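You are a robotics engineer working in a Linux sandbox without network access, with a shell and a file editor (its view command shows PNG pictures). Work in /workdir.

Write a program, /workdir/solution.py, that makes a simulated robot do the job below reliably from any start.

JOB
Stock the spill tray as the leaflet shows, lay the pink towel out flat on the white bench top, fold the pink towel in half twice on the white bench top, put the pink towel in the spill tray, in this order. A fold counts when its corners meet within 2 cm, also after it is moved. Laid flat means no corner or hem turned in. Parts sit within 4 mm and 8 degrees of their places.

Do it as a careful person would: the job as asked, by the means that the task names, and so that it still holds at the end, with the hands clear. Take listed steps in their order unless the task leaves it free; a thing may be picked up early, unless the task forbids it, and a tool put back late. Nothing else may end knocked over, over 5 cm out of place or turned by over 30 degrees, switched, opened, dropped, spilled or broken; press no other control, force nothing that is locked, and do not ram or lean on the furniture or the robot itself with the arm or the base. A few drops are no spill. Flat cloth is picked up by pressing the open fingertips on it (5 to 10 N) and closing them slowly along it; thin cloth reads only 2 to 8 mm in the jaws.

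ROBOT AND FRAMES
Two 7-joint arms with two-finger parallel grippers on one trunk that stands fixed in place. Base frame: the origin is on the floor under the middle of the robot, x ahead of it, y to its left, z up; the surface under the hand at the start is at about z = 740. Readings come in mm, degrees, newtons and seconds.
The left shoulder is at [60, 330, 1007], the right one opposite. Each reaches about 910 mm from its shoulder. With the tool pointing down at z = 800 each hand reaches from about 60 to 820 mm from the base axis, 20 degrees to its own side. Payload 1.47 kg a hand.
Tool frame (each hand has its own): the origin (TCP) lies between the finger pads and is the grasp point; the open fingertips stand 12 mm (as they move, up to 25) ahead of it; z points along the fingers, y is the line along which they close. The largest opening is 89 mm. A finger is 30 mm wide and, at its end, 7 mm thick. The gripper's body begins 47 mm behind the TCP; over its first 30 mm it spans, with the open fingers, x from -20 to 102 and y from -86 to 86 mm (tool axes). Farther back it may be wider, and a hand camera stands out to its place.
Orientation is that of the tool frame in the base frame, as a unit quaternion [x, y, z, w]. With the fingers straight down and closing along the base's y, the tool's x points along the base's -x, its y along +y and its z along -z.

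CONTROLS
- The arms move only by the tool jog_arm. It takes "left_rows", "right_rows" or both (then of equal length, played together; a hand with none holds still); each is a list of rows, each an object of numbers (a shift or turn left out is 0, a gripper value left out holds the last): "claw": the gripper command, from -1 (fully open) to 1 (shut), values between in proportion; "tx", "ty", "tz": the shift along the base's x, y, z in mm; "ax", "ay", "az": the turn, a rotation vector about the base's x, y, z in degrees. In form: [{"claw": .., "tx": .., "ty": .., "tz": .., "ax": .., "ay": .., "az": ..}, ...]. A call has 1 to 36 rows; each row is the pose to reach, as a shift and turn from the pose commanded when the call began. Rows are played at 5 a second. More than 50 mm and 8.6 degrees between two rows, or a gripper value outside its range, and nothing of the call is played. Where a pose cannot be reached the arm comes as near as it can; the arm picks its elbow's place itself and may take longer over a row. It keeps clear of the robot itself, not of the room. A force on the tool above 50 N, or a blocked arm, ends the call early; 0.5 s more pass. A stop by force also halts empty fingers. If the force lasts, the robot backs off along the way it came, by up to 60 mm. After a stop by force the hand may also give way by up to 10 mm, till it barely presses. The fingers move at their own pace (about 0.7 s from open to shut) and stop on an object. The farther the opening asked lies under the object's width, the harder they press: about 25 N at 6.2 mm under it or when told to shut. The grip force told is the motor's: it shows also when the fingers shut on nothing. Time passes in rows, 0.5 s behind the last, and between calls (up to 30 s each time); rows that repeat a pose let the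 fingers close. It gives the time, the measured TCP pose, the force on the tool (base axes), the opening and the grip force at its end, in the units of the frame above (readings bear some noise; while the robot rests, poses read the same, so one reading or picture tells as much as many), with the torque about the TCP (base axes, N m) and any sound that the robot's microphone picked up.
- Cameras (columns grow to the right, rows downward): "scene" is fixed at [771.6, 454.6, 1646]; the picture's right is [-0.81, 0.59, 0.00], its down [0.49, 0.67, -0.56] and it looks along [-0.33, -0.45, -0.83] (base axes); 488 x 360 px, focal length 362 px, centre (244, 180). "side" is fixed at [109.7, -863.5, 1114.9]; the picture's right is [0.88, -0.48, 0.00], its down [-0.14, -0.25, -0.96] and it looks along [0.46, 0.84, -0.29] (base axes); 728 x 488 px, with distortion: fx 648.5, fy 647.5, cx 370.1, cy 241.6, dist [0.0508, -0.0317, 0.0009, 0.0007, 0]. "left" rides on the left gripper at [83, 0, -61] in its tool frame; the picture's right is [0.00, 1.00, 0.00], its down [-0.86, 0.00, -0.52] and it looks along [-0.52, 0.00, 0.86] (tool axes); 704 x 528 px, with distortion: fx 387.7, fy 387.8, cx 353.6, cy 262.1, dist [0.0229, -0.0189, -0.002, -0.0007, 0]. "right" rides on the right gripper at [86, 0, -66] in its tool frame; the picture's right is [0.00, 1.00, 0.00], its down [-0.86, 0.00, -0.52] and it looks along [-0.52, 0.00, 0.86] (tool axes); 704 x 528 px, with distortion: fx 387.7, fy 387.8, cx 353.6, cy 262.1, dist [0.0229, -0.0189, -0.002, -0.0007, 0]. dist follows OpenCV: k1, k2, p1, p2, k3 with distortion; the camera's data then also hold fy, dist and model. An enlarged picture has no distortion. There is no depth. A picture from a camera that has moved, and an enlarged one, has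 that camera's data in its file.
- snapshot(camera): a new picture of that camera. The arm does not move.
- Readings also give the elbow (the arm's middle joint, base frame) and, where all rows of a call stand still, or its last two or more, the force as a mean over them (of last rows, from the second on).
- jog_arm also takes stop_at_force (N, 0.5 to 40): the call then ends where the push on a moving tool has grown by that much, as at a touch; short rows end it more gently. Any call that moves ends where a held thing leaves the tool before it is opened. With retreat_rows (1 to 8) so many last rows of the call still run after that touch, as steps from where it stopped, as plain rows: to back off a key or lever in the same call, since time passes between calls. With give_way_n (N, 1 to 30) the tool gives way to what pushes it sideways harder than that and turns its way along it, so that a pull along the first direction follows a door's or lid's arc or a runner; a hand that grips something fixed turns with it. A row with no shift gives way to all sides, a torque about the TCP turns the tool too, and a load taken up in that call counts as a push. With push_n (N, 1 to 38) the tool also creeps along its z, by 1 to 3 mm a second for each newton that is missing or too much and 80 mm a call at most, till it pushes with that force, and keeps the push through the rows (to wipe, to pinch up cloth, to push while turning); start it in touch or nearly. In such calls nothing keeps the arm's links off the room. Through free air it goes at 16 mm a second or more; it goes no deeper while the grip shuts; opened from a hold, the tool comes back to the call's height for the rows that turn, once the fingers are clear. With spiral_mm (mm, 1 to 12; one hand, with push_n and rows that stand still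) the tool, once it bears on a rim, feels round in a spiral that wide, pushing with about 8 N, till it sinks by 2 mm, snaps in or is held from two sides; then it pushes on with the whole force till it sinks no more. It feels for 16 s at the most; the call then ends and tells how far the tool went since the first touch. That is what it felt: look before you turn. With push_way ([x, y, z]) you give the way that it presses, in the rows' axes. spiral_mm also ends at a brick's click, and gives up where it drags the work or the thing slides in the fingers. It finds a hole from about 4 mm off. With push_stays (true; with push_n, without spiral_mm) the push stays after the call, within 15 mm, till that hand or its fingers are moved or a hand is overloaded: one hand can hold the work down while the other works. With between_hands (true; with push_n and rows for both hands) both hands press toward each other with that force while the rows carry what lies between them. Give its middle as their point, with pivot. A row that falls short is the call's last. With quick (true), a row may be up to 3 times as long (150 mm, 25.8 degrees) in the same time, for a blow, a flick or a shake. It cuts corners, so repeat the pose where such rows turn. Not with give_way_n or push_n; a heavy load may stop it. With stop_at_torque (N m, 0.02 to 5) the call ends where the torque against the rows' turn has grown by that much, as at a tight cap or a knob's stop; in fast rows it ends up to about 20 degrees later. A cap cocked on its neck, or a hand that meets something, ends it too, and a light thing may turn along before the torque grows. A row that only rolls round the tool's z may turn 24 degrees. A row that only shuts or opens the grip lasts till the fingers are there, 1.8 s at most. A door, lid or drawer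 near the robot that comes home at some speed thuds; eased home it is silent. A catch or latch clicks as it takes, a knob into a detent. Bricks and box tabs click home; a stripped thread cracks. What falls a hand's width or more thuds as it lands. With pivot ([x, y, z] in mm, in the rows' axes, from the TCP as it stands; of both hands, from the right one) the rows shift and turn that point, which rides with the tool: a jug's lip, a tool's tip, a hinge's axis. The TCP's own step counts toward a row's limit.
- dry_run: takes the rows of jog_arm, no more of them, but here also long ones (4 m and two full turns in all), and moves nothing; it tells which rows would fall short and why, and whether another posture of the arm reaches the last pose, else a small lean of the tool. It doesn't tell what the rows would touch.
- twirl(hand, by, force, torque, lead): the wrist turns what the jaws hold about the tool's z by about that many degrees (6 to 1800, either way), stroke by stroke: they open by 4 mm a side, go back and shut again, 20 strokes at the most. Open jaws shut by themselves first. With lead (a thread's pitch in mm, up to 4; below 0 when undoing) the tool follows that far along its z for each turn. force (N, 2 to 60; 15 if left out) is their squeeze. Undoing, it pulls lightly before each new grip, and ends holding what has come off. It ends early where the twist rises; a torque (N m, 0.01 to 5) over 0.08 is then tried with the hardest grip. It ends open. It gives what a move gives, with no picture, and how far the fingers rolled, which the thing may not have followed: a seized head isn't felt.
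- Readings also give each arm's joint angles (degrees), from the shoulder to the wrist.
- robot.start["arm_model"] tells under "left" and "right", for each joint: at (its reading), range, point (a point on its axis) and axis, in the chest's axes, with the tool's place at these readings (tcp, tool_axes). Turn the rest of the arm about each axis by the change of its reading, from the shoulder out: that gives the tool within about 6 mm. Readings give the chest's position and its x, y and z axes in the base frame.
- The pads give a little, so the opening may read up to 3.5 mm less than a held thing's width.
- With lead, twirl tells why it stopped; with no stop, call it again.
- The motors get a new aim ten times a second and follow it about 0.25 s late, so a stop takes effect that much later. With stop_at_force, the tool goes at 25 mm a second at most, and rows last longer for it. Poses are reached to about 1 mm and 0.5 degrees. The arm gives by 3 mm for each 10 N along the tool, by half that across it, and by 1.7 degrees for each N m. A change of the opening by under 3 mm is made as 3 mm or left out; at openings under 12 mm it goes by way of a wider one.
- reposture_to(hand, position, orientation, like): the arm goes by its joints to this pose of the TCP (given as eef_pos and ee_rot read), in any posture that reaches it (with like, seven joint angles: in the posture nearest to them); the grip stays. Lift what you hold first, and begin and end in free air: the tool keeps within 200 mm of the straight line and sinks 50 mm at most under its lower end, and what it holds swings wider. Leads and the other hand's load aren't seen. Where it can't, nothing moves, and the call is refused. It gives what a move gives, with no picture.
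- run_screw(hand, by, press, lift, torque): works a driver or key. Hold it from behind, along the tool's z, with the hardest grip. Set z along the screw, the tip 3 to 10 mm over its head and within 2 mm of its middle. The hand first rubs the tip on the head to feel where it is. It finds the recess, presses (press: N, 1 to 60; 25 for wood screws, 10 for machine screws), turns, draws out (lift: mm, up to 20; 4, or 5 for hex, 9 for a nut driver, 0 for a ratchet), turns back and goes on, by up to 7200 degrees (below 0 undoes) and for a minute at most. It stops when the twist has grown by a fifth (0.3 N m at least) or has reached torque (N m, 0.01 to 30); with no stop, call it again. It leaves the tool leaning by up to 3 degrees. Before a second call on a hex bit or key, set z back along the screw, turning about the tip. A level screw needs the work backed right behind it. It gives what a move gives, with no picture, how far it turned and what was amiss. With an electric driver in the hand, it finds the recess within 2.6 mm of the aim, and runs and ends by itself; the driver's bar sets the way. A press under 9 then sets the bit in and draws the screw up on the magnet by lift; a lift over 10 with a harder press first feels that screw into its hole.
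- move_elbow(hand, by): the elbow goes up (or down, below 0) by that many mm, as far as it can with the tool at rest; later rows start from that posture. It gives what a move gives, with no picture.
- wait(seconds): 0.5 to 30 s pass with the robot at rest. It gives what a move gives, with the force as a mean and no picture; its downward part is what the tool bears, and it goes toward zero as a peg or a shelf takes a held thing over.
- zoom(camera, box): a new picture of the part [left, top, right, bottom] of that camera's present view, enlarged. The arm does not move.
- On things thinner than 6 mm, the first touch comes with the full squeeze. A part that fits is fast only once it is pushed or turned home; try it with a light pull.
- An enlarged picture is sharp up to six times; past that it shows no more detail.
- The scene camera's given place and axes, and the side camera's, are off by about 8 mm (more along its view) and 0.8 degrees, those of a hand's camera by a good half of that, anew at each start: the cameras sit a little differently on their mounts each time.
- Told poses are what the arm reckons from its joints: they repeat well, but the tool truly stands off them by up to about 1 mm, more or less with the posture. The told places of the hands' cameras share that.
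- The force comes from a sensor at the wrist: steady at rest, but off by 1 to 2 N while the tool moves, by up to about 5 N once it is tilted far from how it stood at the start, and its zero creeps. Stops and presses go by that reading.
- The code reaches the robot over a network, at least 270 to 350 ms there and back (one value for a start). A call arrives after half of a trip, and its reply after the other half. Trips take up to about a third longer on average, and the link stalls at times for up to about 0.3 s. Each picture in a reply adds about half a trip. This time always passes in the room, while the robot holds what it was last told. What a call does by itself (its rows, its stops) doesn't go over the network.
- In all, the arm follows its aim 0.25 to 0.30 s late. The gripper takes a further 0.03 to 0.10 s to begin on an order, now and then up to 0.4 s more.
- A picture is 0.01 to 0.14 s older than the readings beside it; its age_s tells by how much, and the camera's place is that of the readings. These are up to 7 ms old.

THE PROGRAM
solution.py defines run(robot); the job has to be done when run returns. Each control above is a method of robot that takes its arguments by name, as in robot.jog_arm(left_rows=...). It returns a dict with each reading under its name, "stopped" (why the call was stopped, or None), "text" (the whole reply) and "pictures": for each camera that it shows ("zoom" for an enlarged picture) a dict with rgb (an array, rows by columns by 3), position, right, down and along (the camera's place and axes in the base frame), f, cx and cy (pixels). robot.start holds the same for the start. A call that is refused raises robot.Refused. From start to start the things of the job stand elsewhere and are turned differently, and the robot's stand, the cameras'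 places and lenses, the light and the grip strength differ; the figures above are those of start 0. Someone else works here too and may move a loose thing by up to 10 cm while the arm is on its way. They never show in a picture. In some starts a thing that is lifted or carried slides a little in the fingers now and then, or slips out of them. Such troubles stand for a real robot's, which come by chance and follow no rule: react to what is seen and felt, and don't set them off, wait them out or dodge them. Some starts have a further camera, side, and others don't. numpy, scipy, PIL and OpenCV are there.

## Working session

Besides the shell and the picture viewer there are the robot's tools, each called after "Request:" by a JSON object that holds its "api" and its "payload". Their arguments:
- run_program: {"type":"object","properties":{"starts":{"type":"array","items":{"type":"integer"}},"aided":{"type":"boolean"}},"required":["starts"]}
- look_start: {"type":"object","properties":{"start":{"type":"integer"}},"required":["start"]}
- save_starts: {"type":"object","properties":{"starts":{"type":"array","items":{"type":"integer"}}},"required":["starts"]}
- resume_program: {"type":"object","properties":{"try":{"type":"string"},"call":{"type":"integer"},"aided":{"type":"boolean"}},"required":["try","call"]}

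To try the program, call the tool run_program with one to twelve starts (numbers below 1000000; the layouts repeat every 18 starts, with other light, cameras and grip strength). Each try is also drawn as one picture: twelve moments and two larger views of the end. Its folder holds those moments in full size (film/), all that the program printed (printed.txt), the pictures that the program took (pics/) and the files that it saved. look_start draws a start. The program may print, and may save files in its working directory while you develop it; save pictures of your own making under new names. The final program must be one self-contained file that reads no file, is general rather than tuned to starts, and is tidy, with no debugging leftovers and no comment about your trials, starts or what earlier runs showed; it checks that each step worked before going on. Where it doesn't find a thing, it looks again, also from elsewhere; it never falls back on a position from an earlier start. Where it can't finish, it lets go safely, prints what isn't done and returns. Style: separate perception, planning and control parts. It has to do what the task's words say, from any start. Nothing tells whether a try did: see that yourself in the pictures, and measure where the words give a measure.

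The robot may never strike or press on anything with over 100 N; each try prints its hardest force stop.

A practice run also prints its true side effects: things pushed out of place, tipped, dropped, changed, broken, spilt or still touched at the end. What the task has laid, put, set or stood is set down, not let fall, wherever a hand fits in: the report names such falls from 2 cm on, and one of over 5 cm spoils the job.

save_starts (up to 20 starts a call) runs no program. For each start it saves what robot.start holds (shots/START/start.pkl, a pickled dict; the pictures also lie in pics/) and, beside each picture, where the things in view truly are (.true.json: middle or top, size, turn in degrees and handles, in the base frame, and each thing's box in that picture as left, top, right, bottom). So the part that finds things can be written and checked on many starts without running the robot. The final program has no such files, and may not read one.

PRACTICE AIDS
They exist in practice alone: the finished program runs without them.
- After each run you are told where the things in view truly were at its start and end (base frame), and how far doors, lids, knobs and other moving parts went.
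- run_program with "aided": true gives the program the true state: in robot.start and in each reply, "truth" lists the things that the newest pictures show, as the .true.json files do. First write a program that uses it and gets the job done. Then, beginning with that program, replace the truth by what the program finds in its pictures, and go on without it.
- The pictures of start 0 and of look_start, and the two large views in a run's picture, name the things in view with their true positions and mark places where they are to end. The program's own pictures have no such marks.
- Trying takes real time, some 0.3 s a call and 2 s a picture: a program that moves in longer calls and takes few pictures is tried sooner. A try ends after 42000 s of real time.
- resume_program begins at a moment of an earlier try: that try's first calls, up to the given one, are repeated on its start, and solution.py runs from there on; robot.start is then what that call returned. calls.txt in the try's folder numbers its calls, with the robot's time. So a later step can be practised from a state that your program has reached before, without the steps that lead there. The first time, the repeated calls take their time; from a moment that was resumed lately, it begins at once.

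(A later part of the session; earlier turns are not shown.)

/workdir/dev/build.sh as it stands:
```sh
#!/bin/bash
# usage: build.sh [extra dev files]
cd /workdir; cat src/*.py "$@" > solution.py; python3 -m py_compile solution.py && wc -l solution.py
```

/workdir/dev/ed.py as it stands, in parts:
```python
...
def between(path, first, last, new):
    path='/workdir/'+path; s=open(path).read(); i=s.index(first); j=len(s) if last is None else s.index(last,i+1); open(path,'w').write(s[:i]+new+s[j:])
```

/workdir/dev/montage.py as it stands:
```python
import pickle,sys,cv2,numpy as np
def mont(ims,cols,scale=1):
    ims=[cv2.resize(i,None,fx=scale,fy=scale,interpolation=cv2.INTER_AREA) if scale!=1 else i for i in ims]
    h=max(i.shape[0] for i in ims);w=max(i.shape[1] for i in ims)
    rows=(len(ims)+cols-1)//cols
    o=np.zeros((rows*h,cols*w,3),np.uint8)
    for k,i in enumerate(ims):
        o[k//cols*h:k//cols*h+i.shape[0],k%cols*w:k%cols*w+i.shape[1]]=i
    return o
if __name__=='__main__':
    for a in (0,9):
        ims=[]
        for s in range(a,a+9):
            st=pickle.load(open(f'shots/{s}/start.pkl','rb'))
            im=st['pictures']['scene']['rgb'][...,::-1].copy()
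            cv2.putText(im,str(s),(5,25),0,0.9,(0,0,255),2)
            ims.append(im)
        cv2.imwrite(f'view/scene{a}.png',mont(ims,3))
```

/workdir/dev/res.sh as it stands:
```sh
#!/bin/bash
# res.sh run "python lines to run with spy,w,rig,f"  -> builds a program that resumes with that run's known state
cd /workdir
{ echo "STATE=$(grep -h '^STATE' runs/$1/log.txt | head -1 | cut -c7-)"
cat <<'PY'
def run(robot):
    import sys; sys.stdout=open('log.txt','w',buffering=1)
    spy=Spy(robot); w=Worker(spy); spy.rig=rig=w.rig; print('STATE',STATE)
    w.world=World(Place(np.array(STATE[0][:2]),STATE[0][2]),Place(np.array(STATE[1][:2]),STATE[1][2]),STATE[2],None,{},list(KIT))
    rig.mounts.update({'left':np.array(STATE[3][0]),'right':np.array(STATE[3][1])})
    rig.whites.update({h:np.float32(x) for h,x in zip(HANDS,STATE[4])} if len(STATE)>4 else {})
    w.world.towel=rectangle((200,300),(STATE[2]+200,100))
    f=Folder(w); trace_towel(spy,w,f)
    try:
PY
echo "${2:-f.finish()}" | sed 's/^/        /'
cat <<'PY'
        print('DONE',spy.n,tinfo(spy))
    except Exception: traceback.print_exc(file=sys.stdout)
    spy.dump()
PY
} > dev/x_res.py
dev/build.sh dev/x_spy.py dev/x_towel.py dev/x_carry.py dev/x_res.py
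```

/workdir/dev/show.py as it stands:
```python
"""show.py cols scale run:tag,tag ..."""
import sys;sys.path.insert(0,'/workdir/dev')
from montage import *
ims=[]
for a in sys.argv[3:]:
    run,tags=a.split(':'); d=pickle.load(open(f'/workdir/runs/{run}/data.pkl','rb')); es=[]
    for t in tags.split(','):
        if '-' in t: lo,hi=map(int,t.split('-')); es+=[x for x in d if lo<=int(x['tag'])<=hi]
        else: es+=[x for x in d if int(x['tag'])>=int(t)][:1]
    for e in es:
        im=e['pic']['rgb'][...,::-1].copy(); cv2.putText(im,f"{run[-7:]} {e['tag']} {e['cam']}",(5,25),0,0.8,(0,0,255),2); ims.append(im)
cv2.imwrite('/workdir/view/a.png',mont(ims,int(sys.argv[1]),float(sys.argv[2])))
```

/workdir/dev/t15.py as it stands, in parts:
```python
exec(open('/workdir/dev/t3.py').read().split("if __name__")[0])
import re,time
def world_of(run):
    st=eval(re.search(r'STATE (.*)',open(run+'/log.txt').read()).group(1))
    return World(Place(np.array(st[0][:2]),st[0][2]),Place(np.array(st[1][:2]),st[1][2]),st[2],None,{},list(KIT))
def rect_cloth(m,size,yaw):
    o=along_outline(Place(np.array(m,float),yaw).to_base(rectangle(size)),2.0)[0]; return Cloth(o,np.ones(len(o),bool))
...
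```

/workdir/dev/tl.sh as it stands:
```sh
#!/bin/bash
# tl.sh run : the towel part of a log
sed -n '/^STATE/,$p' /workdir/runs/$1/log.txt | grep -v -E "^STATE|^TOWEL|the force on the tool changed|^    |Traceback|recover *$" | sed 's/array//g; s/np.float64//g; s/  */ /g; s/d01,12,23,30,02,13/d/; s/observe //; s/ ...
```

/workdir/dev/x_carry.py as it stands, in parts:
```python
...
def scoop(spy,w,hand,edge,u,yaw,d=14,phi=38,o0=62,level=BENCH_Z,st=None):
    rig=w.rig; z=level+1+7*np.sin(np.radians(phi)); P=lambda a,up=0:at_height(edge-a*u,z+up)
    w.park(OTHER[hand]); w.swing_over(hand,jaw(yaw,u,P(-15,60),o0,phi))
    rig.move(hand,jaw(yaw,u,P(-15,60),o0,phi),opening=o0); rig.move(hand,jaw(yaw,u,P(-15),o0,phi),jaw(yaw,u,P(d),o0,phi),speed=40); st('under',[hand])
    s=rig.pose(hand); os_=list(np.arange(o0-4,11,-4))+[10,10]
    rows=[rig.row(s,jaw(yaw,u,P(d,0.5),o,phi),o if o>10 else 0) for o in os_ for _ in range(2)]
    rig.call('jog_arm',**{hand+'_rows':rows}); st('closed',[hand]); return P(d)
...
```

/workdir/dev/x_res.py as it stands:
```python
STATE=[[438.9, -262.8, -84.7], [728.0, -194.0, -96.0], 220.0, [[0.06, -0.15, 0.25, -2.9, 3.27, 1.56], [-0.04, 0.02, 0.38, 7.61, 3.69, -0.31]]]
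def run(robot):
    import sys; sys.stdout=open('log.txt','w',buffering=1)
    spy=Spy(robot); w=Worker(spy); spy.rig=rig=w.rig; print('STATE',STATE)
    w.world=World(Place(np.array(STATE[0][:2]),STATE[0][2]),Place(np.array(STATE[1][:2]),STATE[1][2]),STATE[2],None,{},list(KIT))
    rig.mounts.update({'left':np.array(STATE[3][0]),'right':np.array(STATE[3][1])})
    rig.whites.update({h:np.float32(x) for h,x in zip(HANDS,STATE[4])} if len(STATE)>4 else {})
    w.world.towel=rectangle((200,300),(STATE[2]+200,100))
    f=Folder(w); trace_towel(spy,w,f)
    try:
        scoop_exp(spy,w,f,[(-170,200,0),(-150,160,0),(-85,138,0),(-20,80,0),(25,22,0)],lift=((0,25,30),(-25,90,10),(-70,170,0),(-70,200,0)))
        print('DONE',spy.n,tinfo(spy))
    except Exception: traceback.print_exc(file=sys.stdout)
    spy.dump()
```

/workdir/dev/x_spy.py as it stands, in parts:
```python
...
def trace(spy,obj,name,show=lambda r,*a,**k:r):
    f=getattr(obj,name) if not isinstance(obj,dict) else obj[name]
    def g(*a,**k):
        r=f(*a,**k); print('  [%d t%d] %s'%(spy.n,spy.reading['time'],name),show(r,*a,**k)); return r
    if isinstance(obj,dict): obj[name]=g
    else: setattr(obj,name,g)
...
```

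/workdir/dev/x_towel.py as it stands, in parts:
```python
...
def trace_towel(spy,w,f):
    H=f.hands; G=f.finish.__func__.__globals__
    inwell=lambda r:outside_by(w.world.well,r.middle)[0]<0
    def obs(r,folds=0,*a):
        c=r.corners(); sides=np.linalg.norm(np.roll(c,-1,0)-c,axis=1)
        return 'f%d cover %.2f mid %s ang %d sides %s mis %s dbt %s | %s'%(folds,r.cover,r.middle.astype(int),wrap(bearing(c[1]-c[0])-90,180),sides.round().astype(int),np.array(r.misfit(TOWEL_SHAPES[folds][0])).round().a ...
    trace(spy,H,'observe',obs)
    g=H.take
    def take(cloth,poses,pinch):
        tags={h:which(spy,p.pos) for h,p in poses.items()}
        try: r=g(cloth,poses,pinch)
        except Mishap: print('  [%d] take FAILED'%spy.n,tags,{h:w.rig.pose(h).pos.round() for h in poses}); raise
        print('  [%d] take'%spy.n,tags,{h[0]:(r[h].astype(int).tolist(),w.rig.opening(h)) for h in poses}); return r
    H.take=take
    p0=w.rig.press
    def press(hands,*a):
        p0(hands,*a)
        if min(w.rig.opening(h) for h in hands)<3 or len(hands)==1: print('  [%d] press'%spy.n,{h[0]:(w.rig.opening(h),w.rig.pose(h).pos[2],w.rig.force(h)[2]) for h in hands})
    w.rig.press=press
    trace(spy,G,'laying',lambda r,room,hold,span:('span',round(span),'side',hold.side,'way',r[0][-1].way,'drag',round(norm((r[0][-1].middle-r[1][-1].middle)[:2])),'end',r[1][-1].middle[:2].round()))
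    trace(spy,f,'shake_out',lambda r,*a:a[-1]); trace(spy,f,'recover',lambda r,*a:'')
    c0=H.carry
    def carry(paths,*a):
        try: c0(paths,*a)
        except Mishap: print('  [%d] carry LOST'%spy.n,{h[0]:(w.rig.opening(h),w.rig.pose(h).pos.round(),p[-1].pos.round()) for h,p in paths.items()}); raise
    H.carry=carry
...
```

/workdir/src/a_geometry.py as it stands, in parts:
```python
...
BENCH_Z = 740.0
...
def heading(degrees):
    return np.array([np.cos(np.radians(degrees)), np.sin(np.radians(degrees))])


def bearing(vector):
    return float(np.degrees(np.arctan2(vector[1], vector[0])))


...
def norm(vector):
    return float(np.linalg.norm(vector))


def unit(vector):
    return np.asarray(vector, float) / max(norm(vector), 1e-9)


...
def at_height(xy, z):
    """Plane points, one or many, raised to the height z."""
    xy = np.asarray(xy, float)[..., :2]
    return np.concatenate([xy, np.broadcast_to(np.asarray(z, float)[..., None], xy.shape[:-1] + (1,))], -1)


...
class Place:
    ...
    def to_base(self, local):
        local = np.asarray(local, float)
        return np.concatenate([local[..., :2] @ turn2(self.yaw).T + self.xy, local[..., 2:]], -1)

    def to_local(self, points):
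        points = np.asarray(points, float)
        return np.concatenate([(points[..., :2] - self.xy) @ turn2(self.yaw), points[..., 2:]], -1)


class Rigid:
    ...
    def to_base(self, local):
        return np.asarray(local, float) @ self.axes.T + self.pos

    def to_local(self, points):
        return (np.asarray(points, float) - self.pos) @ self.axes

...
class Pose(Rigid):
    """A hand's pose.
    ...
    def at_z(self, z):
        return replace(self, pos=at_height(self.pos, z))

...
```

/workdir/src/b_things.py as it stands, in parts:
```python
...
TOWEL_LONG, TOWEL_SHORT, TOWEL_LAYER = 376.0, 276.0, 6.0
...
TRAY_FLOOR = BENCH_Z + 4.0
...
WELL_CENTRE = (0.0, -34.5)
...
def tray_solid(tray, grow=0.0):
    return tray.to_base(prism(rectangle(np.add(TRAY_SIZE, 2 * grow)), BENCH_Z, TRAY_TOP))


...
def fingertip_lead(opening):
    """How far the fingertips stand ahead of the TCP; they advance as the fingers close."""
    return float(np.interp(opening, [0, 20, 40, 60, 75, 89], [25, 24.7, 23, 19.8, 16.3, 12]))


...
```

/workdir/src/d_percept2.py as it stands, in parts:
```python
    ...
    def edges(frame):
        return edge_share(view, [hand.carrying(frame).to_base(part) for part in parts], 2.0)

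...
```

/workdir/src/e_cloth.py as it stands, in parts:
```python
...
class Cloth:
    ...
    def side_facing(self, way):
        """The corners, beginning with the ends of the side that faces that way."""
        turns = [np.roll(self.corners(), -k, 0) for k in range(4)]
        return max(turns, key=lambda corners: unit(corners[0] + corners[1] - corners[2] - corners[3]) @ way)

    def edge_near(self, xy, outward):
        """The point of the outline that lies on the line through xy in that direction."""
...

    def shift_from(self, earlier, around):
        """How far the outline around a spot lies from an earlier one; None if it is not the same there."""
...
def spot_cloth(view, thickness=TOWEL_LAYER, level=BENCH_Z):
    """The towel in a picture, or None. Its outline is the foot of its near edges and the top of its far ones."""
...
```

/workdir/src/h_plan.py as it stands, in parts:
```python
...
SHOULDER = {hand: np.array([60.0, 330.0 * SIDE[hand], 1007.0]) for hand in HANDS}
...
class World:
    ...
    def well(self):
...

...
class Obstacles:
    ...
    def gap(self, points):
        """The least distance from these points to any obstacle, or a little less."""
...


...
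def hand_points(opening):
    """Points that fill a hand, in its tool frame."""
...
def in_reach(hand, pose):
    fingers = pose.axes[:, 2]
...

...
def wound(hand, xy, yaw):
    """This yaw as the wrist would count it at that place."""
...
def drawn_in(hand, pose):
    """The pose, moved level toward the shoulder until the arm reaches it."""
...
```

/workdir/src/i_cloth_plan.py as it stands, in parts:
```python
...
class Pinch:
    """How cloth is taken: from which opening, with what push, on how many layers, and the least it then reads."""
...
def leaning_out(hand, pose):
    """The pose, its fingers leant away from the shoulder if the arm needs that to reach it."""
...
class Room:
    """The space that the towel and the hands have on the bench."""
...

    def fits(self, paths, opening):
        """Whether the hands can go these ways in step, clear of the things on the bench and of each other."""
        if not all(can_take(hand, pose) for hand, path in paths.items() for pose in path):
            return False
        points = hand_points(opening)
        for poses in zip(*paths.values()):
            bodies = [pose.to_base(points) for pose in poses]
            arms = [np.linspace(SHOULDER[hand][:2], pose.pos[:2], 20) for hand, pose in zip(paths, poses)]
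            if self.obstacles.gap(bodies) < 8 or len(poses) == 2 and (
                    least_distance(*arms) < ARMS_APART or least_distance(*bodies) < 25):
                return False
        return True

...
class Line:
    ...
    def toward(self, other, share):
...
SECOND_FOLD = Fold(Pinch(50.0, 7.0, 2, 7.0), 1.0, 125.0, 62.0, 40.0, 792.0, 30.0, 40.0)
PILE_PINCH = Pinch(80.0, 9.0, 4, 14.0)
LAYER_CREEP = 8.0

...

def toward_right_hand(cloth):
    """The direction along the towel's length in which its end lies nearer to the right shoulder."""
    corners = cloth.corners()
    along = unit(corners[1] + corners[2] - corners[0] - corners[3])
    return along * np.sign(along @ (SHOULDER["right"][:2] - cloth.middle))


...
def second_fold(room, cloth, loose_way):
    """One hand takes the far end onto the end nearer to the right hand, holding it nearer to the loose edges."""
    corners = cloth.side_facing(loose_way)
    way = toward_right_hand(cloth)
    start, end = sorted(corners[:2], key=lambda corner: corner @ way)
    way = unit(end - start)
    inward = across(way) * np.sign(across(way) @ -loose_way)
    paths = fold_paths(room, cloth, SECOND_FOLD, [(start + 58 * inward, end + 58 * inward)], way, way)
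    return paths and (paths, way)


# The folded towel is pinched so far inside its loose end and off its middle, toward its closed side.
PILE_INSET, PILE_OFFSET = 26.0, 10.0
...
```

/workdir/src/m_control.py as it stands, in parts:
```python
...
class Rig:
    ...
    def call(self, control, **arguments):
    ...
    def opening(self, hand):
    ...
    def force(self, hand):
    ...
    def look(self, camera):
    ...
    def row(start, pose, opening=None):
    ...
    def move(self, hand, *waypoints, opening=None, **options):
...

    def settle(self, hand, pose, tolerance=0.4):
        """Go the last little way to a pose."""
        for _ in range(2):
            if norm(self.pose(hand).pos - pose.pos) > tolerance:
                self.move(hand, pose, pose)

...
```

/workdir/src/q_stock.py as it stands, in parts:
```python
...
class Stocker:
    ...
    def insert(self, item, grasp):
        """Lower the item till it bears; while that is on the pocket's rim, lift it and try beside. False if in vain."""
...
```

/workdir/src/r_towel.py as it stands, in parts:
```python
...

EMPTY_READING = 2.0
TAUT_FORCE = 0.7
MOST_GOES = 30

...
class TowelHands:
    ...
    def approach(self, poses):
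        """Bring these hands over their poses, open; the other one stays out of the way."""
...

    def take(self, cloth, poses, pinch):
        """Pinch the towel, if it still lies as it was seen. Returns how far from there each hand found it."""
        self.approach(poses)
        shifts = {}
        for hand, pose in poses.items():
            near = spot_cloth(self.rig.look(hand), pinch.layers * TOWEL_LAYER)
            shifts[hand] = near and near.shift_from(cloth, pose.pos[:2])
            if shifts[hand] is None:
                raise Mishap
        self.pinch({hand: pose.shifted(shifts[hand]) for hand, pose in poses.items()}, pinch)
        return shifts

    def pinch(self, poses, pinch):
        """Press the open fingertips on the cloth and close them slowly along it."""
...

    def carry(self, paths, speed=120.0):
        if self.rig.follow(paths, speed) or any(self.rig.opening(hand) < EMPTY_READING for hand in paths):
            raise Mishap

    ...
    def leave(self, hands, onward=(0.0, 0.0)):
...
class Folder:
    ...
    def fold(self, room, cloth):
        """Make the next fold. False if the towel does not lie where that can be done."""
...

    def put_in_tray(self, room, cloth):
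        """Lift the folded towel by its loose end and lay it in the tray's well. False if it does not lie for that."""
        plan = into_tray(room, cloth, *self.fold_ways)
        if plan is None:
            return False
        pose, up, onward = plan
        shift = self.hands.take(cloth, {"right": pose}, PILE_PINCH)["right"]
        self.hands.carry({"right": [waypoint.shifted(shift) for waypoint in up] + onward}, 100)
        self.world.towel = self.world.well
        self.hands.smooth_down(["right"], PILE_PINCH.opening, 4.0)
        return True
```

```bash
cd /workdir && cp src/i_cloth_plan.py dev/old_i_cloth_plan.py.txt && cp src/r_towel.py dev/old_r_towel.py.txt && python - <<'E'
import sys; sys.path.insert(0,'/workdir/dev'); from ed import *
F='src/i_cloth_plan.py'
print(open('dev/ed.py').read())
s=open(F).read()
s=s.replace('PILE_PINCH = Pinch(80.0, 9.0, 4, 14.0)\n','')
s=s.replace('''def toward_right_hand(cloth):
    """The direction along the towel's length in which its end lies nearer to the right shoulder."""''','''def away_from_right_hand(cloth):
    """The direction along the towel's length in which its end lies farther from the right shoulder."""''')
s=s.replace('along @ (SHOULDER["right"][:2] - cloth.middle))','along @ (cloth.middle - SHOULDER["right"][:2]))')
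s=s.replace('toward_right_hand','away_from_right_hand')
s=s.replace('"""One hand takes the far end onto the end nearer to the right hand, holding it nearer to the loose edges."""','"""One hand takes the end nearer to the right shoulder onto the other, holding it nearer to the loose edges."""')
s=s[:s.index('# The folded towel is pinched so far')]+'''# The right hand takes the folded towel by its fold, as with a spatula. Each step gives the place of the lower
# fingertip, ahead of the fold and above the surface, then the fingers' lean toward the towel, and their opening.
SHUT = 10.0
SCOOP = ((15, 60, 38, 62), (15, 5.3, 38, 62), (-14, 5.3, 38, 62))
CLAMP = tuple((-14, 5.8, 38, opening) for opening in np.arange(58.0, SHUT - 1, -4))
LIFT = ((-14, 30, 30, SHUT), (-20, 95, 10, SHUT), (-40, 175, 0, SHUT), (-40, 215, 0, SHUT))
# Its hanging end is let down behind the tray and drawn in over the rim, which sweeps all its layers one way.
LAY = ((-255, 225, 0, SHUT), (-255, 182, 0, SHUT), (-160, 182, 5, SHUT), (-105, 150, 15, SHUT), (-66, 105, 25, SHUT),
       (-38, 55, 32, SHUT), (-22, 20, 34, SHUT), (-16, 6, 34, SHUT))
LET_GO = ((-16, 6, 34, 22), (-16, 6, 34, 34), (-15, 6, 34, 46), (-8, 7, 32, 46), (0, 10, 28, 46), (8, 22, 22, 46),
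          (12, 60, 12, 46))
FOLD_IN_WELL = 88.0
CARRY_Z = 1075.0


@dataclass(frozen=True)
class Spine:
    """The middle of the folded towel's fold, on the surface; the way that the fold faces; and the hand's yaw there."""
    pos: np.ndarray
    way: np.ndarray
    yaw: float

    def pose(self, ahead, up, lean, opening):
        axes = Pose(self.pos, self.yaw, -lean * self.way).axes
        fingertip = self.pos + at_height(ahead * self.way, up)
        to_middle = opening / 2 * axes[:, 1] * np.sign(axes[:2, 1] @ -self.way)
        return Pose(fingertip + to_middle - fingertip_lead(opening) * axes[:, 2], self.yaw, -lean * self.way)

    def poses(self, steps):
        return [self.pose(*step) for step in steps]


def swinging(start, goal):
    """The right hand's way across, high enough for the hanging towel to clear what stands in the tray."""
    return [drawn_in("right", replace(start.toward(goal, share).at_z(CARRY_Z), lean=np.zeros(2)))
            for share in np.linspace(0, 1, 9)]


def into_tray(room, cloth, loose_way):
    """Where the folded towel's fold lies and where it is to lie in the well, or None."""
    tray = room.world.tray
    corners = cloth.side_facing(-loose_way)
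    way = unit(corners[0] + corners[1] - corners[2] - corners[3])
    edge = at_height(cloth.edge_near((corners[0] + corners[1]) / 2, way), BENCH_Z)
    options = []
    for turn, end, aside in itertools.product((90, -90), (0, 180), (0, -10)):
        start = Spine(edge, way, wound("right", edge, bearing(way) + turn))
        onward = heading(tray.yaw + end)
        xy = tray.to_base(np.add(WELL_CENTRE, [0, aside])) + FOLD_IN_WELL * onward
        goal = Spine(at_height(xy, TRAY_FLOOR), onward, wound("right", xy, bearing(onward) + turn))
        if all(room.fits({"right": [spine.pose(*step)]}, step[3], gap=1.0)
               for spine, steps in ((start, SCOOP), (goal, LAY[2:] + LET_GO)) for step in steps):
            strain = sum(norm(leaning_out("right", pose).lean - pose.lean) for pose in start.poses(LIFT) + goal.poses(LAY))
            options.append((abs(goal.yaw - start.yaw) + 3 * strain - 5 * aside, start, goal))
    return min(options, key=lambda option: option[0])[1:] if options else None
'''
s=s.replace('def fits(self, paths, opening):','def fits(self, paths, opening, gap=8.0):').replace('self.obstacles.gap(bodies) < 8 or','self.obstacles.gap(bodies) < gap or')
open(F,'w').write(s)
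F='src/r_towel.py'
s=open(F).read()
s=s.replace('''    def take(self, cloth, poses, pinch):
        """Pinch the towel, if it still lies as it was seen. Returns how far from there each hand found it."""
        self.approach(poses)
        shifts = {}
        for hand, pose in poses.items():
            near = spot_cloth(self.rig.look(hand), pinch.layers * TOWEL_LAYER)
            shifts[hand] = near and near.shift_from(cloth, pose.pos[:2])
            if shifts[hand] is None:
                raise Mishap
''','''    def check_place(self, cloth, poses, layers):
        """How far from where it was seen each hand finds the towel, from just over its pose."""
        self.approach(poses)
        shifts = {}
        for hand, pose in poses.items():
            near = spot_cloth(self.rig.look(hand), layers * TOWEL_LAYER)
            shifts[hand] = near and near.shift_from(cloth, pose.pos[:2])
            if shifts[hand] is None:
                raise Mishap
        return shifts

    def take(self, cloth, poses, pinch):
        """Pinch the towel, if it still lies as it was seen. Returns how far from there each hand found it."""
        shifts = self.check_place(cloth, poses, pinch.layers)
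''')
s=s.replace('''    def carry(self, paths, speed=120.0):''','''    def scoop(self, cloth, spine):
        """Slide a finger of the right hand under the folded towel's fold, and shut on all its layers."""
        shift = self.check_place(cloth, {"right": spine.pose(*SCOOP[0])}, 4)["right"]
        spine = replace(spine, pos=spine.pos + at_height(shift, 0.0))
        self.rig.move("right", spine.pose(*SCOOP[0]), opening=SCOOP[0][3])
        self.rig.move("right", *spine.poses(SCOOP[1:]), speed=40)
        self.rig.play("right", spine.poses(CLAMP + CLAMP[-1:]), [step[3] for step in CLAMP[:-1]] + [0.0, 0.0], repeat=2)
        if not FOUR_LAYERS[0] < self.rig.opening("right") < FOUR_LAYERS[1]:
            self.let_go(spine)
            raise Mishap
        return spine

    def let_go(self, spine):
        """Open the upper finger, and draw the lower one out from under the fold."""
        self.rig.play("right", spine.poses(LET_GO), [step[3] for step in LET_GO], repeat=2)
        self.leave(["right"])

    def carry(self, paths, speed=120.0):''')
s=s.replace('EMPTY_READING = 2.0\n','EMPTY_READING = 2.0\nFOUR_LAYERS = (7.5, 24.0)\n')
s=s[:s.index('    def put_in_tray')]+'''    def put_in_tray(self, room, cloth):
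        """Lift the folded towel by its fold and lay it in the tray's well. False if it does not lie for that."""
        plan = into_tray(room, cloth, self.fold_ways[1])
        if plan is None:
            return False
        start, goal = self.hands.scoop(cloth, plan[0]), plan[1]
        up, down = ([leaning_out("right", pose) for pose in poses] for poses in (start.poses(LIFT), goal.poses(LAY)))
        self.hands.carry({"right": up + swinging(up[-1], down[0]) + down[:2]}, 100)
        self.world.towel = self.world.well
        self.hands.carry({"right": down[2:]}, 70)
        self.hands.let_go(goal)
        return True
'''
open(F,'w').write(s)
F='src/m_control.py'
s=open(F).read()
s=s.replace('''    def settle(self''','''    def play(self, hand, poses, openings, repeat=1):
        """Go through poses that lie close together, each with its own opening and for so many rows."""
        start = self.pose(hand)
        rows = [self.row(start, pose, opening) for pose, opening in zip(poses, openings) for _ in range(repeat)]
        self.call("jog_arm", **{f"{hand}_rows": rows})

    def settle(self''')
open(F,'w').write(s)
E
cat > dev/t18.py <<'E'
exec(open('/workdir/dev/t15.py').read().split("if __name__=='__main__':\n  for run")[0])
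for run in sorted(glob.glob('runs/027_start*'))+['runs/026_start%d'%k for k in (1,3,4,6,12)]:
    W=world_of(run); room=Room(W); out=[run[-7:],W.front_x,W.tray.xy.round(),round(W.tray.yaw)]
    t0=time.time()
    for s in (1,-1):
        m=np.array([min(W.front_x+190,490)+69*s,max(60,tray_solid(W.tray)[:,1].max()+115)+190])
        p=into_tray(room,rect_cloth(m,(190,140),90),np.array([0,1.]))
        if p is None: out.append('NONE'); continue
        a,g=p; lo=lambda ps:[round(norm(leaning_out('right',q).lean-q.lean)) if in_reach('right',leaning_out('right',q)) else 'X' for q in ps]
        out.append('| lift %s lay %s way %d turn %d aside %d gap %d'%(lo(a.poses(LIFT))[2:],lo(g.poses(LAY))[:2],bearing(g.way),g.yaw-a.yaw,(W.tray.to_local(g.pos[:2])-WELL_CENTRE)[1],room.obstacles.gap([q.to_base(hand_points(10)) for q in g.poses(LAY[:2])])))
    print(*out,'%.1fs'%(time.time()-t0))
E
dev/build.sh; python dev/t18.py
```

```text
def sub(path, old, new):
    path='/workdir/'+path; s=open(path).read(); assert s.count(old)==1,(path,old[:60],s.count(old)); open(path,'w').write(s.replace(old,new))
def between(path, first, last, new):
    path='/workdir/'+path; s=open(path).read(); i=s.index(first); j=len(s) if last is None else s.index(last,i+1); open(path,'w').write(s[:i]+new+s[j:])

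2277 solution.py
start10 320.0 [ 551. -401.] 26 | lift [12, 15] lay [3, 0] way -154 turn -64 aside 0 gap 107 | lift [0, 0] lay [3, 0] way -154 turn -64 aside 0 gap 107 0.1s
start11 218.0 [ 464. -402.] -169 | lift [3, 3] lay [0, 0] way 11 turn 101 aside 0 gap 107 | lift [0, 0] lay [0, 0] way 11 turn 101 aside 0 gap 107 0.1s
start13 220.0 [ 446. -359.] -130 | lift [3, 6] lay [0, 0] way -130 turn -40 aside 0 gap 134 | lift [0, 0] lay [0, 0] way -130 turn -40 aside 0 gap 134 0.2s
start14 270.0 [ 506. -259.] -137 | lift [9, 12] lay [0, 0] way -137 turn -47 aside 0 gap 134 | lift [0, 0] lay [0, 0] way -137 turn -47 aside 0 gap 134 0.2s
start15 320.0 [ 538. -334.] -130 | lift [12, 15] lay [0, 0] way -129 turn -39 aside 0 gap 134 | lift [0, 0] lay [0, 0] way -129 turn -39 aside 0 gap 134 0.2s
start16 216.0 [ 452. -265.] -165 | lift [0, 3] lay [0, 0] way 15 turn 105 aside 0 gap 107 | lift [0, 0] lay [0, 0] way 15 turn 105 aside 0 gap 107 0.1s
start17 220.0 [ 439. -263.] -85 | lift [3, 6] lay [0, 0] way -84 turn 5 aside 0 gap 134 | lift [0, 0] lay [0, 0] way -84 turn 5 aside 0 gap 134 0.1s
_start2 218.0 [ 428. -271.] 54 | lift [3, 3] lay [0, 0] way -126 turn -36 aside 0 gap 107 | lift [0, 0] lay [0, 0] way -126 turn -36 aside 0 gap 107 0.2s
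_start5 318.0 [ 544. -404.] 38 | lift [12, 15] lay [0, 0] way -141 turn -51 aside 0 gap 107 | lift [0, 0] lay [0, 0] way -141 turn -51 aside 0 gap 107 0.2s
_start7 318.0 [ 534. -371.] 117 | lift [12, 15] lay [0, 0] way -63 turn 27 aside 0 gap 107 | lift [0, 0] lay [0, 0] way -63 turn 27 aside 0 gap 107 0.1s
_start8 318.0 [ 554. -505.] -27 | lift [12, 15] lay [9, 6] way 153 turn -116 aside 0 gap 107 | lift [0, 0] lay [9, 6] way 153 turn -116 aside 0 gap 107 0.1s
_start9 320.0 [ 577. -311.] 1 | lift [12, 15] lay [9, 6] way -179 turn -88 aside 0 gap 107 | lift [0, 0] lay [9, 6] way -179 turn -88 aside 0 gap 107 0.1s
_start1 268.0 [ 483. -271.] 16 | lift [9, 12] lay [0, 0] way -164 turn -74 aside 0 gap 107 | lift [0, 0] lay [0, 0] way -164 turn -74 aside 0 gap 107 0.2s
_start3 216.0 [ 475. -354.] -91 | lift [0, 3] lay [0, 0] way -90 turn 0 aside 0 gap 134 | lift [0, 0] lay [0, 0] way -90 turn 0 aside 0 gap 134 0.1s
_start4 216.0 [ 388. -199.] -179 | lift [0, 3] lay [0, 0] way 1 turn 91 aside 0 gap 107 | lift [0, 0] lay [0, 0] way 1 turn 91 aside 0 gap 107 0.1s
_start6 218.0 [ 460. -249.] 113 | lift [3, 3] lay [0, 0] way -66 turn 23 aside 0 gap 107 | lift [0, 0] lay [0, 0] way -66 turn 23 aside 0 gap 107 0.1s
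start12 220.0 [ 456. -448.] -4 | lift [3, 6] lay [0, 0] way 176 turn -93 aside 0 gap 68 | lift [0, 0] lay [0, 0] way 176 turn -93 aside 0 gap 68 0.1s
```

```bash
cd /workdir && python - <<'E'
import sys; sys.path.insert(0,'/workdir/dev'); from ed import *
sub('dev/x_towel.py',"    trace(spy,f,'shake_out'","    trace(spy,H,'scoop',lambda r,*a:(w.rig.opening('right'),w.rig.force('right')[2])); trace(spy,H,'let_go',lambda r,*a:'')\n    trace(spy,f,'shake_out'")
open('dev/x_carry_old.py','w').write(open('dev/x_carry.py').read())
open('dev/x_carry.py','w').write('')
E
dev/res.sh 029_start17 "f.finish()"
```

```text
2405 solution.py
```

Request:
{"api": "resume_program", "payload": {"try": "029_start17", "call": 292, "aided": true}}

```text
start 17: the program ran to its end; ended at 826 s after 86 calls; force stops 0; side effects: spill towel is still touched; picture: runs/044_start17/film.png
truly, at the start (base frame, mm): spill tray middle [438.0, -263.0, 756.0], turned -85.0 degrees; disinfectant bottle middle [719.0, 172.0, 796.0], turned 117.0 degrees; absorbent shaker middle [451.0, 370.0, 785.0], turned 145.0 degrees; glove pack middle [488.0, 143.0, 782.0], turned -14.0 degrees; waste bag roll middle [466.0, 234.0, 787.0], turned -75.0 degrees; wipe pack middle [340.0, 345.0, 777.0], turned -148.0 degrees; pink towel middle [379.0, 37.0, 760.0], its own corners [[403.0, 72.0, 743.0], [453.0, -55.0, 743.0], [284.0, -71.0, 743.0], [380.0, 94.0, 794.0]], 30% lying open; white bench top top [578.0, -80.0, 740.0], turned -90.0 degrees; spill tray top [404.0, -267.0, 744.0], turned -85.0 degrees; leaflet middle [728.0, -194.0, 873.0], turned -97.0 degrees
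truly, at the end (base frame, mm): spill tray middle [438.0, -263.0, 756.0], turned -85.0 degrees; disinfectant bottle middle [527.0, -158.0, 800.0], turned -28.0 degrees; absorbent shaker middle [533.0, -212.0, 789.0], turned -14.0 degrees; glove pack middle [537.0, -263.0, 786.0], turned -85.0 degrees; waste bag roll middle [540.0, -304.0, 791.0], turned 126.0 degrees; wipe pack middle [546.0, -351.0, 781.0], turned 5.0 degrees; pink towel middle [405.0, -273.0, 757.0], its own corners [[468.0, -194.0, 767.0], [474.0, -189.0, 747.0], [462.0, -170.0, 752.0], [465.0, -188.0, 761.0]], 25% lying open; white bench top top [578.0, -80.0, 740.0], turned -90.0 degrees; spill tray top [404.0, -267.0, 744.0], turned -85.0 degrees; leaflet middle [728.0, -194.0, 873.0], turned -97.0 degrees
```

```bash
cd /workdir && W=260 dev/tl.sh 044_start17; tail -3 runs/044_start17/printed.txt
```

```text
 [2 t596] f0 cover 0.97 mid [415 166] ang -6 sides [378 276 369 273] mis [ 7 16 15] dbt 3.0 | open 0.95 top 757 z[0, 0, 13, 1] d [378, 265, 362, 272, 459, 455]
 [9] take {'left': '2@6', 'right': '3@17'} {'l': ([2, 0], 4.0), 'r': ([0, 0], 4.0)}
 [13 t625] laying ('span', 339, 'side', -1.0, 'way', (82.5), 'drag', 305, 'end', ([298., 184]))
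 [23 t654] f0 cover 0.96 mid [421 160] ang -7 sides [377 269 354 270] mis [22 17 4] dbt 3.1 | open 0.95 top 751 z[0, 0, 3, 3] d [377, 267, 353, 267, 454, 451]
 [30] take {'left': '1@19', 'right': '0@16'} {'l': ([1, 0], 4.0), 'r': ([0, 1], 6.4)}
 [34 t685] laying ('span', 340, 'side', 1.0, 'way', (90.0), 'drag', 285, 'end', ([523., 156]))
 [44 t711] f0 cover 0.98 mid [405 154] ang 0 sides [378 267 364 265] mis [12 9 9] dbt 2.2 | open 0.98 top 749 z[1, 0, 0, 3] d [363, 266, 379, 267, 453, 460]
 [51] take {'left': '2@24', 'right': '3@19'} {'l': ([0, 2], 4.4), 'r': ([2, 0], 6.0)}
 [59 t752] f1 cover 0.50 mid [471 155] ang 1 sides [380 132 381 127] mis [14 11 11] dbt 5.7 | open 0.51 top 760 z[0, 0, 14, 12] d [374, 10, 368, 15, 381, 361] REL [[8, 13], [-8, 7]]
 [64] press {'l': (9.2, (771.2), (5.37))}
 [64] take {'left': '0@56'} {'l': ([1, -1], 9.2)}
 [72 t785] f2 cover 0.25 mid [468 250] ang 5 sides [180 135 187 138] mis [12 9 9] dbt 8.6 | open 0.27 top 769 z[19, 0, 5, 12] d [11, 9, 5, 4, 4, 14] REL [[7, 6], [10, 11], [6, 10]]
 [82 t809] scoop (9.6, (4.19))
 File "solution.py", line 2402, in run
 File "solution.py", line 2209, in finish
 File "solution.py", line 2276, in put_in_tray
 File "solution.py", line 2309, in g
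 File "solution.py", line 2142, in let_go
 File "solution.py", line 1670, in play
 File "solution.py", line 1604, in call
 File "solution.py", line 2291, in f
Refused: row 13 steps farther than a row can; nothing moved
REAL 687 {'jog_arm': 643, 'snapshot': 15, 'reposture_to': 25} 15 pics
```

```bash
cd /workdir && sed -n '360,368p' runs/044_start17/calls.txt | cut -c1-100; python - <<'E'
import sys; sys.path.insert(0,'/workdir/dev'); from ed import *
between('src/i_cloth_plan.py','LAY = ((-255','FOLD_IN_WELL','''LAY = ((-255, 225, 0, SHUT), (-255, 182, 0, SHUT), (-160, 182, 5, SHUT), (-105, 150, 12, SHUT), (-70, 105, 15, SHUT),
       (-42, 55, 15, SHUT), (-26, 22, 15, SHUT), (-20, 8, 15, SHUT))
LET_GO = ((-20, 8, 15, 22), (-19, 8, 15, 34), (-16, 8, 15, 46), (-8, 9, 15, 52), (0, 12, 15, 52), (8, 24, 15, 52))
''')
E
dev/res.sh 044_start17 "f.folds=2; f.fold_ways=[np.array([1.,0]),np.array([0,1.])]; w.world.towel=rectangle((130,190),(468,250)); f.finish()"
```

```text
360 780.5 s jog_arm
361 783.9 s jog_arm
362 784.2 s snapshot
363 785.8 s jog_arm
364 786.1 s snapshot
365 788.8 s reposture_to
366 790.8 s reposture_to
367 792.6 s jog_arm
368 792.9 s snapshot
2404 solution.py
```

Request:
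{"api": "resume_program", "payload": {"try": "044_start17", "call": 364, "aided": true}}

```text
start 17: the program ran to its end; ended at 2207 s after 564 calls; force stops 0; side effects: none; picture: runs/045_start17/film.png
truly, at the start (base frame, mm): spill tray middle [438.0, -263.0, 756.0], turned -85.0 degrees; disinfectant bottle middle [719.0, 172.0, 796.0], turned 117.0 degrees; absorbent shaker middle [451.0, 370.0, 785.0], turned 145.0 degrees; glove pack middle [488.0, 143.0, 782.0], turned -14.0 degrees; waste bag roll middle [466.0, 234.0, 787.0], turned -75.0 degrees; wipe pack middle [340.0, 345.0, 777.0], turned -148.0 degrees; pink towel middle [379.0, 37.0, 760.0], its own corners [[403.0, 72.0, 743.0], [453.0, -55.0, 743.0], [284.0, -71.0, 743.0], [380.0, 94.0, 794.0]], 30% lying open; white bench top top [578.0, -80.0, 740.0], turned -90.0 degrees; spill tray top [404.0, -267.0, 744.0], turned -85.0 degrees; leaflet middle [728.0, -194.0, 873.0], turned -97.0 degrees
truly, at the end (base frame, mm): spill tray middle [438.0, -263.0, 756.0], turned -85.0 degrees; disinfectant bottle middle [527.0, -157.0, 800.0], turned -28.0 degrees; absorbent shaker middle [532.0, -212.0, 789.0], turned -14.0 degrees; glove pack middle [537.0, -263.0, 786.0], turned -85.0 degrees; waste bag roll middle [540.0, -304.0, 791.0], turned 126.0 degrees; wipe pack middle [546.0, -351.0, 781.0], turned 5.0 degrees; pink towel middle [460.0, 198.0, 746.0], its own corners [[507.0, 429.0, 743.0], [329.0, 132.0, 743.0], [526.0, -38.0, 753.0], [311.0, 254.0, 743.0]], 59% lying open; white bench top top [578.0, -80.0, 740.0], turned -90.0 degrees; spill tray top [404.0, -266.0, 744.0], turned -85.0 degrees
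```

```bash
cd /workdir && W=260 dev/tl.sh 045_start17
```

```text
 [2 t787] f2 cover 0.25 mid [468 250] ang 5 sides [179 135 187 139] mis [13 8 8] dbt 5.9 | open 0.27 top 769 z[19, 0, 5, 12] d [11, 9, 5, 4, 4, 14] REL [[7, 6], [10, 11], [6, 10]]
 [12 t809] scoop (11.6, (6.04))
 [17 t831] let_go 
 [20 t835] f2 cover 0.22 mid [ 392 -278] ang 0 sides [180 141 163 122] mis [29 8 10] dbt 4.3 | open 0.25 top 779 z[24, 4, 12, 17] d [9, 6, 7, 5, 4, 8] REL [[-6, 0], [-5, 7], [-9, 3]] well -9 [ 11 -13]
 [25] press {'l': (8.8, (780.6), (6.22))}
 [35 t880] shake_out False
 [41 t890] f0 cover 0.31 mid [386 264] ang 5 sides [229 93 200 153] mis [183 39 30] dbt 4.9 | open 0.29 top 774 z[16, 0, 0, 8] d [116, 111, 8, 6, 5, 114]
 [48] take {'left': '3@76', 'right': '1@121'} {'l': ([3, 3], 8.8), 'r': ([-1, 7], 7.2)}
 [51 t922] laying ('span', 229, 'side', 1.0, 'way', (90.0), 'drag', 370, 'end', ([609., 252]))
 [63 t953] f0 cover 0.45 mid [543 227] ang -11 sides [230 81 297 234] mis [195 43 76] dbt 7.5 | open 0.43 top 781 z[2, 0, 0, 0] d [221, 113, 206, 77, 262, 198]
 [70] take {'left': '0@19', 'right': '2@57'} {'l': ([0, 1], 4.8), 'r': ([5, -1], 11.6)}
 [80 t993] laying ('span', 365, 'side', -1.0, 'way', (82.5), 'drag', 305, 'end', ([298., 196]))
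 [92 t1023] f0 cover 0.40 mid [343 160] ang -10 sides [117 246 384 210] mis [259 35 56] dbt 5.6 | open 0.39 top 780 z[13, 0, 8, 0] d [291, 147, 209, 249, 322, 75]
 [96] press {'l': (5.6, (771.4), (4.88))}
 [106 t1060] shake_out True
 [109 t1065] f0 cover 0.35 mid [388 214] ang 9 sides [258 33 299 170] mis [243 32 34] dbt 5.4 | open 0.34 top 772 z[10, 1, 18, 0] d [83, 178, 27, 149, 122, 202]
 [116] take {'left': '1@116', 'right': '2@65'} {'l': ([4, -1], 8.0), 'r': ([-1, 4], 6.8)}
 [118 t1096] laying ('span', 235, 'side', 1.0, 'way', (90.0), 'drag', 370, 'end', ([609., 240]))
 [130 t1127] f0 cover 0.52 mid [516 229] ang -5 sides [266 192 239 211] mis [137 23 27] dbt 3.9 | open 0.51 top 771 z[0, 0, 6, 0] d [76, 261, 78, 247, 267, 265]
 [137] take {'left': '0@22', 'right': '3@20'} {'l': ([5, 1], 8.8), 'r': ([1, 0], 6.4)}
 [141 t1159] laying ('span', 245, 'side', -1.0, 'way', (52.5), 'drag', 310, 'end', ([330., 295]))
 [151 t1188] f0 cover 0.79 mid [436 210] ang 52 sides [266 289 314 278] mis [110 13 4] dbt 2.3 | open 0.76 top 762 z[0, 0, 0, 1] d [258, 274, 182, 273, 347, 351]
 [158] take {'left': '3@26', 'right': '2@33'} {'l': ([1, 2], 6.8), 'r': ([1, 3], 7.2)}
 [160 t1216] laying ('span', 236, 'side', -1.0, 'way', (60.0), 'drag', 370, 'end', ([306., 312]))
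 [170 t1247] f0 cover 0.95 mid [416 248] ang -29 sides [378 257 363 255] mis [21 11 3] dbt 2.4 | open 0.95 top 759 z[0, 1, 1, 3] d [376, 255, 360, 255, 445, 451]
 [177] take {'left': '0@16', 'right': '1@16'} {'l': ([-1, 0], 6.0), 'r': ([0, 3], 4.0)}
 [178] stopped: stopped in row 3 (right hand): the held thing left the tool; the commanded pose is now the
 [178] carry LOST {'l': (4.8, ([590., 332., 827]), ([ 410., 286., 1160])), 'r': (0.0, ([434., 50., 827]), ([ 410., -30., 1160]))}
 [193 t1302] f0 cover 0.45 mid [387 171] ang 3 sides [410 2 420 110] mis [274 87 9] dbt 8.4 | open 0.45 top 776 z[20, -1, 2, 0] d [269, 160, 219, 197, 412, 72]
 [197] press {'l': (6.0, (771.6), (4.86))}
 [207 t1340] shake_out True
 [210 t1346] f0 cover 0.41 mid [436 227] ang -23 sides [209 191 270 141] mis [167 48 52] dbt 3.1 | open 0.41 top 782 z[4, 30, 9, 3] d [91, 148, 243, 87, 158, 164]
 [217] take {'left': '2@67', 'right': '0@113'} {'l': ([2, 1], 7.6), 'r': ([0, 0], 6.4)}
 [229 t1392] laying ('span', 332, 'side', -1.0, 'way', (82.5), 'drag', 305, 'end', ([298., 184]))
 [241 t1419] f0 cover 0.50 mid [361 172] ang -3 sides [360 138 229 227] mis [147 26 49] dbt 6.7 | open 0.49 top 778 z[5, 5, 0, 29] d [142, 177, 322, 51, 272, 191]
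 [248] take {'left': '2@61', 'right': '0@113'} {'l': ([1, 2], 6.4), 'r': ([2, 3], 8.0)}
 [253 t1454] laying ('span', 351, 'side', -1.0, 'way', (82.5), 'drag', 305, 'end', ([286., 184]))
 [265 t1484] f0 cover 0.59 mid [360 189] ang -23 sides [333 198 369 126] mis [150 45 33] dbt 3.4 | open 0.58 top 777 z[5, 1, 0, 16] d [271, 246, 330, 85, 245, 327]
 [272] take {'left': '1@18', 'right': '0@115'} {'l': ([1, -1], 4.0), 'r': ([1, 0], 6.8)}
 [281 t1524] laying ('span', 388, 'side', 1.0, 'way', (90.0), 'drag', 285, 'end', ([523., 180]))
 [293 t1550] f0 cover 0.63 mid [462 198] ang 36 sides [344 12 402 265] mis [264 46 62] dbt 8.1 | open 0.61 top 776 z[5, 1, 6, 33] d [299, 266, 272, 26, 267, 280]
 [300] take {'left': '2@16', 'right': '0@92'} {'l': ([2, 1], 4.8), 'r': ([3, 3], 6.4)}
 [309 t1589] laying ('span', 374, 'side', -1.0, 'way', (90.0), 'drag', 305, 'end', ([285., 204]))
 [321 t1617] f0 cover 0.74 mid [364 213] ang -20 sides [277 269 395 169] mis [107 33 19] dbt 2.2 | open 0.72 top 777 z[7, 2, 2, 29] d [273, 268, 342, 27, 315, 285]
 [328] take {'left': '1@17', 'right': '3@106'} {'l': ([0, -1], 4.0), 'r': ([3, -2], 4.4)}
 [337 t1651] laying ('span', 388, 'side', 1.0, 'way', (90.0), 'drag', 285, 'end', ([523., 180]))
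 [349 t1683] f0 cover 0.79 mid [462 188] ang 34 sides [387 171 278 268] mis [105 70 52] dbt 6.7 | open 0.78 top 775 z[10, 2, 4, 9] d [272, 266, 291, 24, 296, 289]
 [356] take {'left': '1@18', 'right': '3@139'} {'l': ([0, 0], 4.0), 'r': ([0, 2], 3.2)}
 [361 t1713] laying ('span', 350, 'side', -1.0, 'way', (82.5), 'drag', 305, 'end', ([286., 184]))
 [373 t1746] f0 cover 0.69 mid [369 119] ang 42 sides [171 276 366 343] mis [205 11 163] dbt 8.0 | open 0.69 top 763 z[0, 11, 0, 0] d [362, 258, 237, 275, 136, 462]
 [377] press {'l': (0.0, (768.4), (3.73))}
 [382 t1769] f0 cover 0.69 mid [367 114] ang 45 sides [163 267 375 343] mis [213 9 157] dbt 7.0 | open 0.68 top 764 z[0, 11, 0, 0] d [369, 259, 236, 267, 136, 462]
 [386] press {'l': (4.8, (768.7), (4.7))}
 [396 t1806] shake_out True
 [399 t1811] f0 cover 0.35 mid [377 198] ang -14 sides [388 82 351 55] mis [221 64 51] dbt 7.5 | open 0.35 top 781 z[10, 38, 8, 20] d [263, 164, 280, 125, 391, 138]
 [406] take {'left': '0@22', 'right': '2@14'} {'l': ([2, -6], 9.2), 'r': ([0, 0], 6.0)}
 [421 t1860] laying ('span', 442, 'side', -1.0, 'way', (90.0), 'drag', 305, 'end', ([273., 204]))
 [433 t1889] f0 cover 0.56 mid [334 205] ang 1 sides [472 267 142 251] mis [234 40 4] dbt 8.3 | open 0.56 top 768 z[5, 4, 9, 1] d [356, 264, 360, 246, 475, 133]
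 [440] take {'left': '1@18', 'right': '2@12'} {'l': ([1, 1], 4.0), 'r': ([4, 3], 4.0)}
 [442 t1911] laying ('span', 235, 'side', 1.0, 'way', (52.5), 'drag', 370, 'end', ([610., 65]))
 [452 t1943] f0 cover 0.96 mid [477 153] ang 58 sides [306 254 374 290] mis [70 46 36] dbt 7.2 | open 0.94 top 760 z[0, 6, 0, 0] d [370, 254, 300, 230, 451, 367]
 [459] take {'left': '0@20', 'right': '2@15'} {'l': ([-1, 2], 4.8), 'r': ([-1, 3], 4.8)}
 [474 t1987] laying ('span', 442, 'side', 1.0, 'way', (90.0), 'drag', 285, 'end', ([523., 192]))
 [486 t2017] f0 cover 0.57 mid [459 202] ang 1 sides [163 252 463 241] mis [213 33 23] dbt 5.7 | open 0.58 top 767 z[0, 0, 14, 0] d [354, 260, 347, 248, 457, 128]
 [490] press {'l': (0.0, (768.6), (3.52))}
 [495 t2039] f0 cover 0.57 mid [456 201] ang 1 sides [157 254 464 239] mis [219 35 24] dbt 6.4 | open 0.58 top 767 z[0, 0, 10, 0] d [352, 257, 349, 244, 461, 130]
 [499] press {'l': (0.0, (768.7), (3.8))}
 [504 t2061] f0 cover 0.57 mid [456 201] ang 3 sides [156 252 465 242] mis [220 34 23] dbt 6.3 | open 0.58 top 767 z[0, 0, 10, 0] d [350, 259, 350, 244, 460, 129]
 [508] press {'l': (0.0, (768.6), (3.91))}
 [513 t2083] f0 cover 0.58 mid [455 201] ang 8 sides [139 252 464 261] mis [237 37 15] dbt 3.4 | open 0.58 top 766 z[0, 0, 10, 0] d [351, 257, 363, 268, 461, 128]
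 [517] press {'l': (0.0, (768.5), (3.44))}
 [522 t2104] f0 cover 0.58 mid [454 201] ang 5 sides [137 257 469 256] mis [239 36 16] dbt 3.4 | open 0.59 top 765 z[0, 0, 10, 0] d [349, 259, 363, 263, 464, 127]
 [526] press {'l': (0.0, (768.4), (3.98))}
 [531 t2126] f0 cover 0.58 mid [453 201] ang 7 sides [138 252 470 258] mis [238 36 15] dbt 3.5 | open 0.58 top 765 z[1, 0, 10, 0] d [349, 258, 363, 266, 465, 126]
 [535] press {'l': (0.0, (768.6), (3.45))}
 [540 t2147] f0 cover 0.58 mid [452 201] ang 9 sides [132 253 469 265] mis [244 39 13] dbt 3.5 | open 0.58 top 765 z[2, 0, 10, 0] d [348, 257, 362, 266, 464, 125]
 [544] press {'l': (0.0, (768.3), (3.51))}
 [549 t2169] f0 cover 0.58 mid [452 202] ang 8 sides [130 257 468 261] mis [246 38 16] dbt 3.5 | open 0.59 top 762 z[0, 0, 10, 0] d [348, 259, 361, 263, 466, 124]
 [553] press {'l': (0.0, (768.7), (3.37))}
 [558 t2190] f0 cover 0.58 mid [451 202] ang 9 sides [135 249 468 261] mis [241 36 15] dbt 3.5 | open 0.59 top 762 z[0, 0, 10, 0] d [348, 258, 361, 266, 467, 123]
 [562] press {'l': (0.0, (768.5), (3.55))}
 File "solution.py", line 2401, in run
 File "solution.py", line 2212, in finish
<run_path>.Trouble: the towel would not lie as it should
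REAL 4318 {'jog_arm': 4116, 'snapshot': 73, 'reposture_to': 116} 74 pics
```

```bash
cd /workdir && python dev/show.py 3 0.8 045_start17:2,6,20
```

```text
(no output)
```

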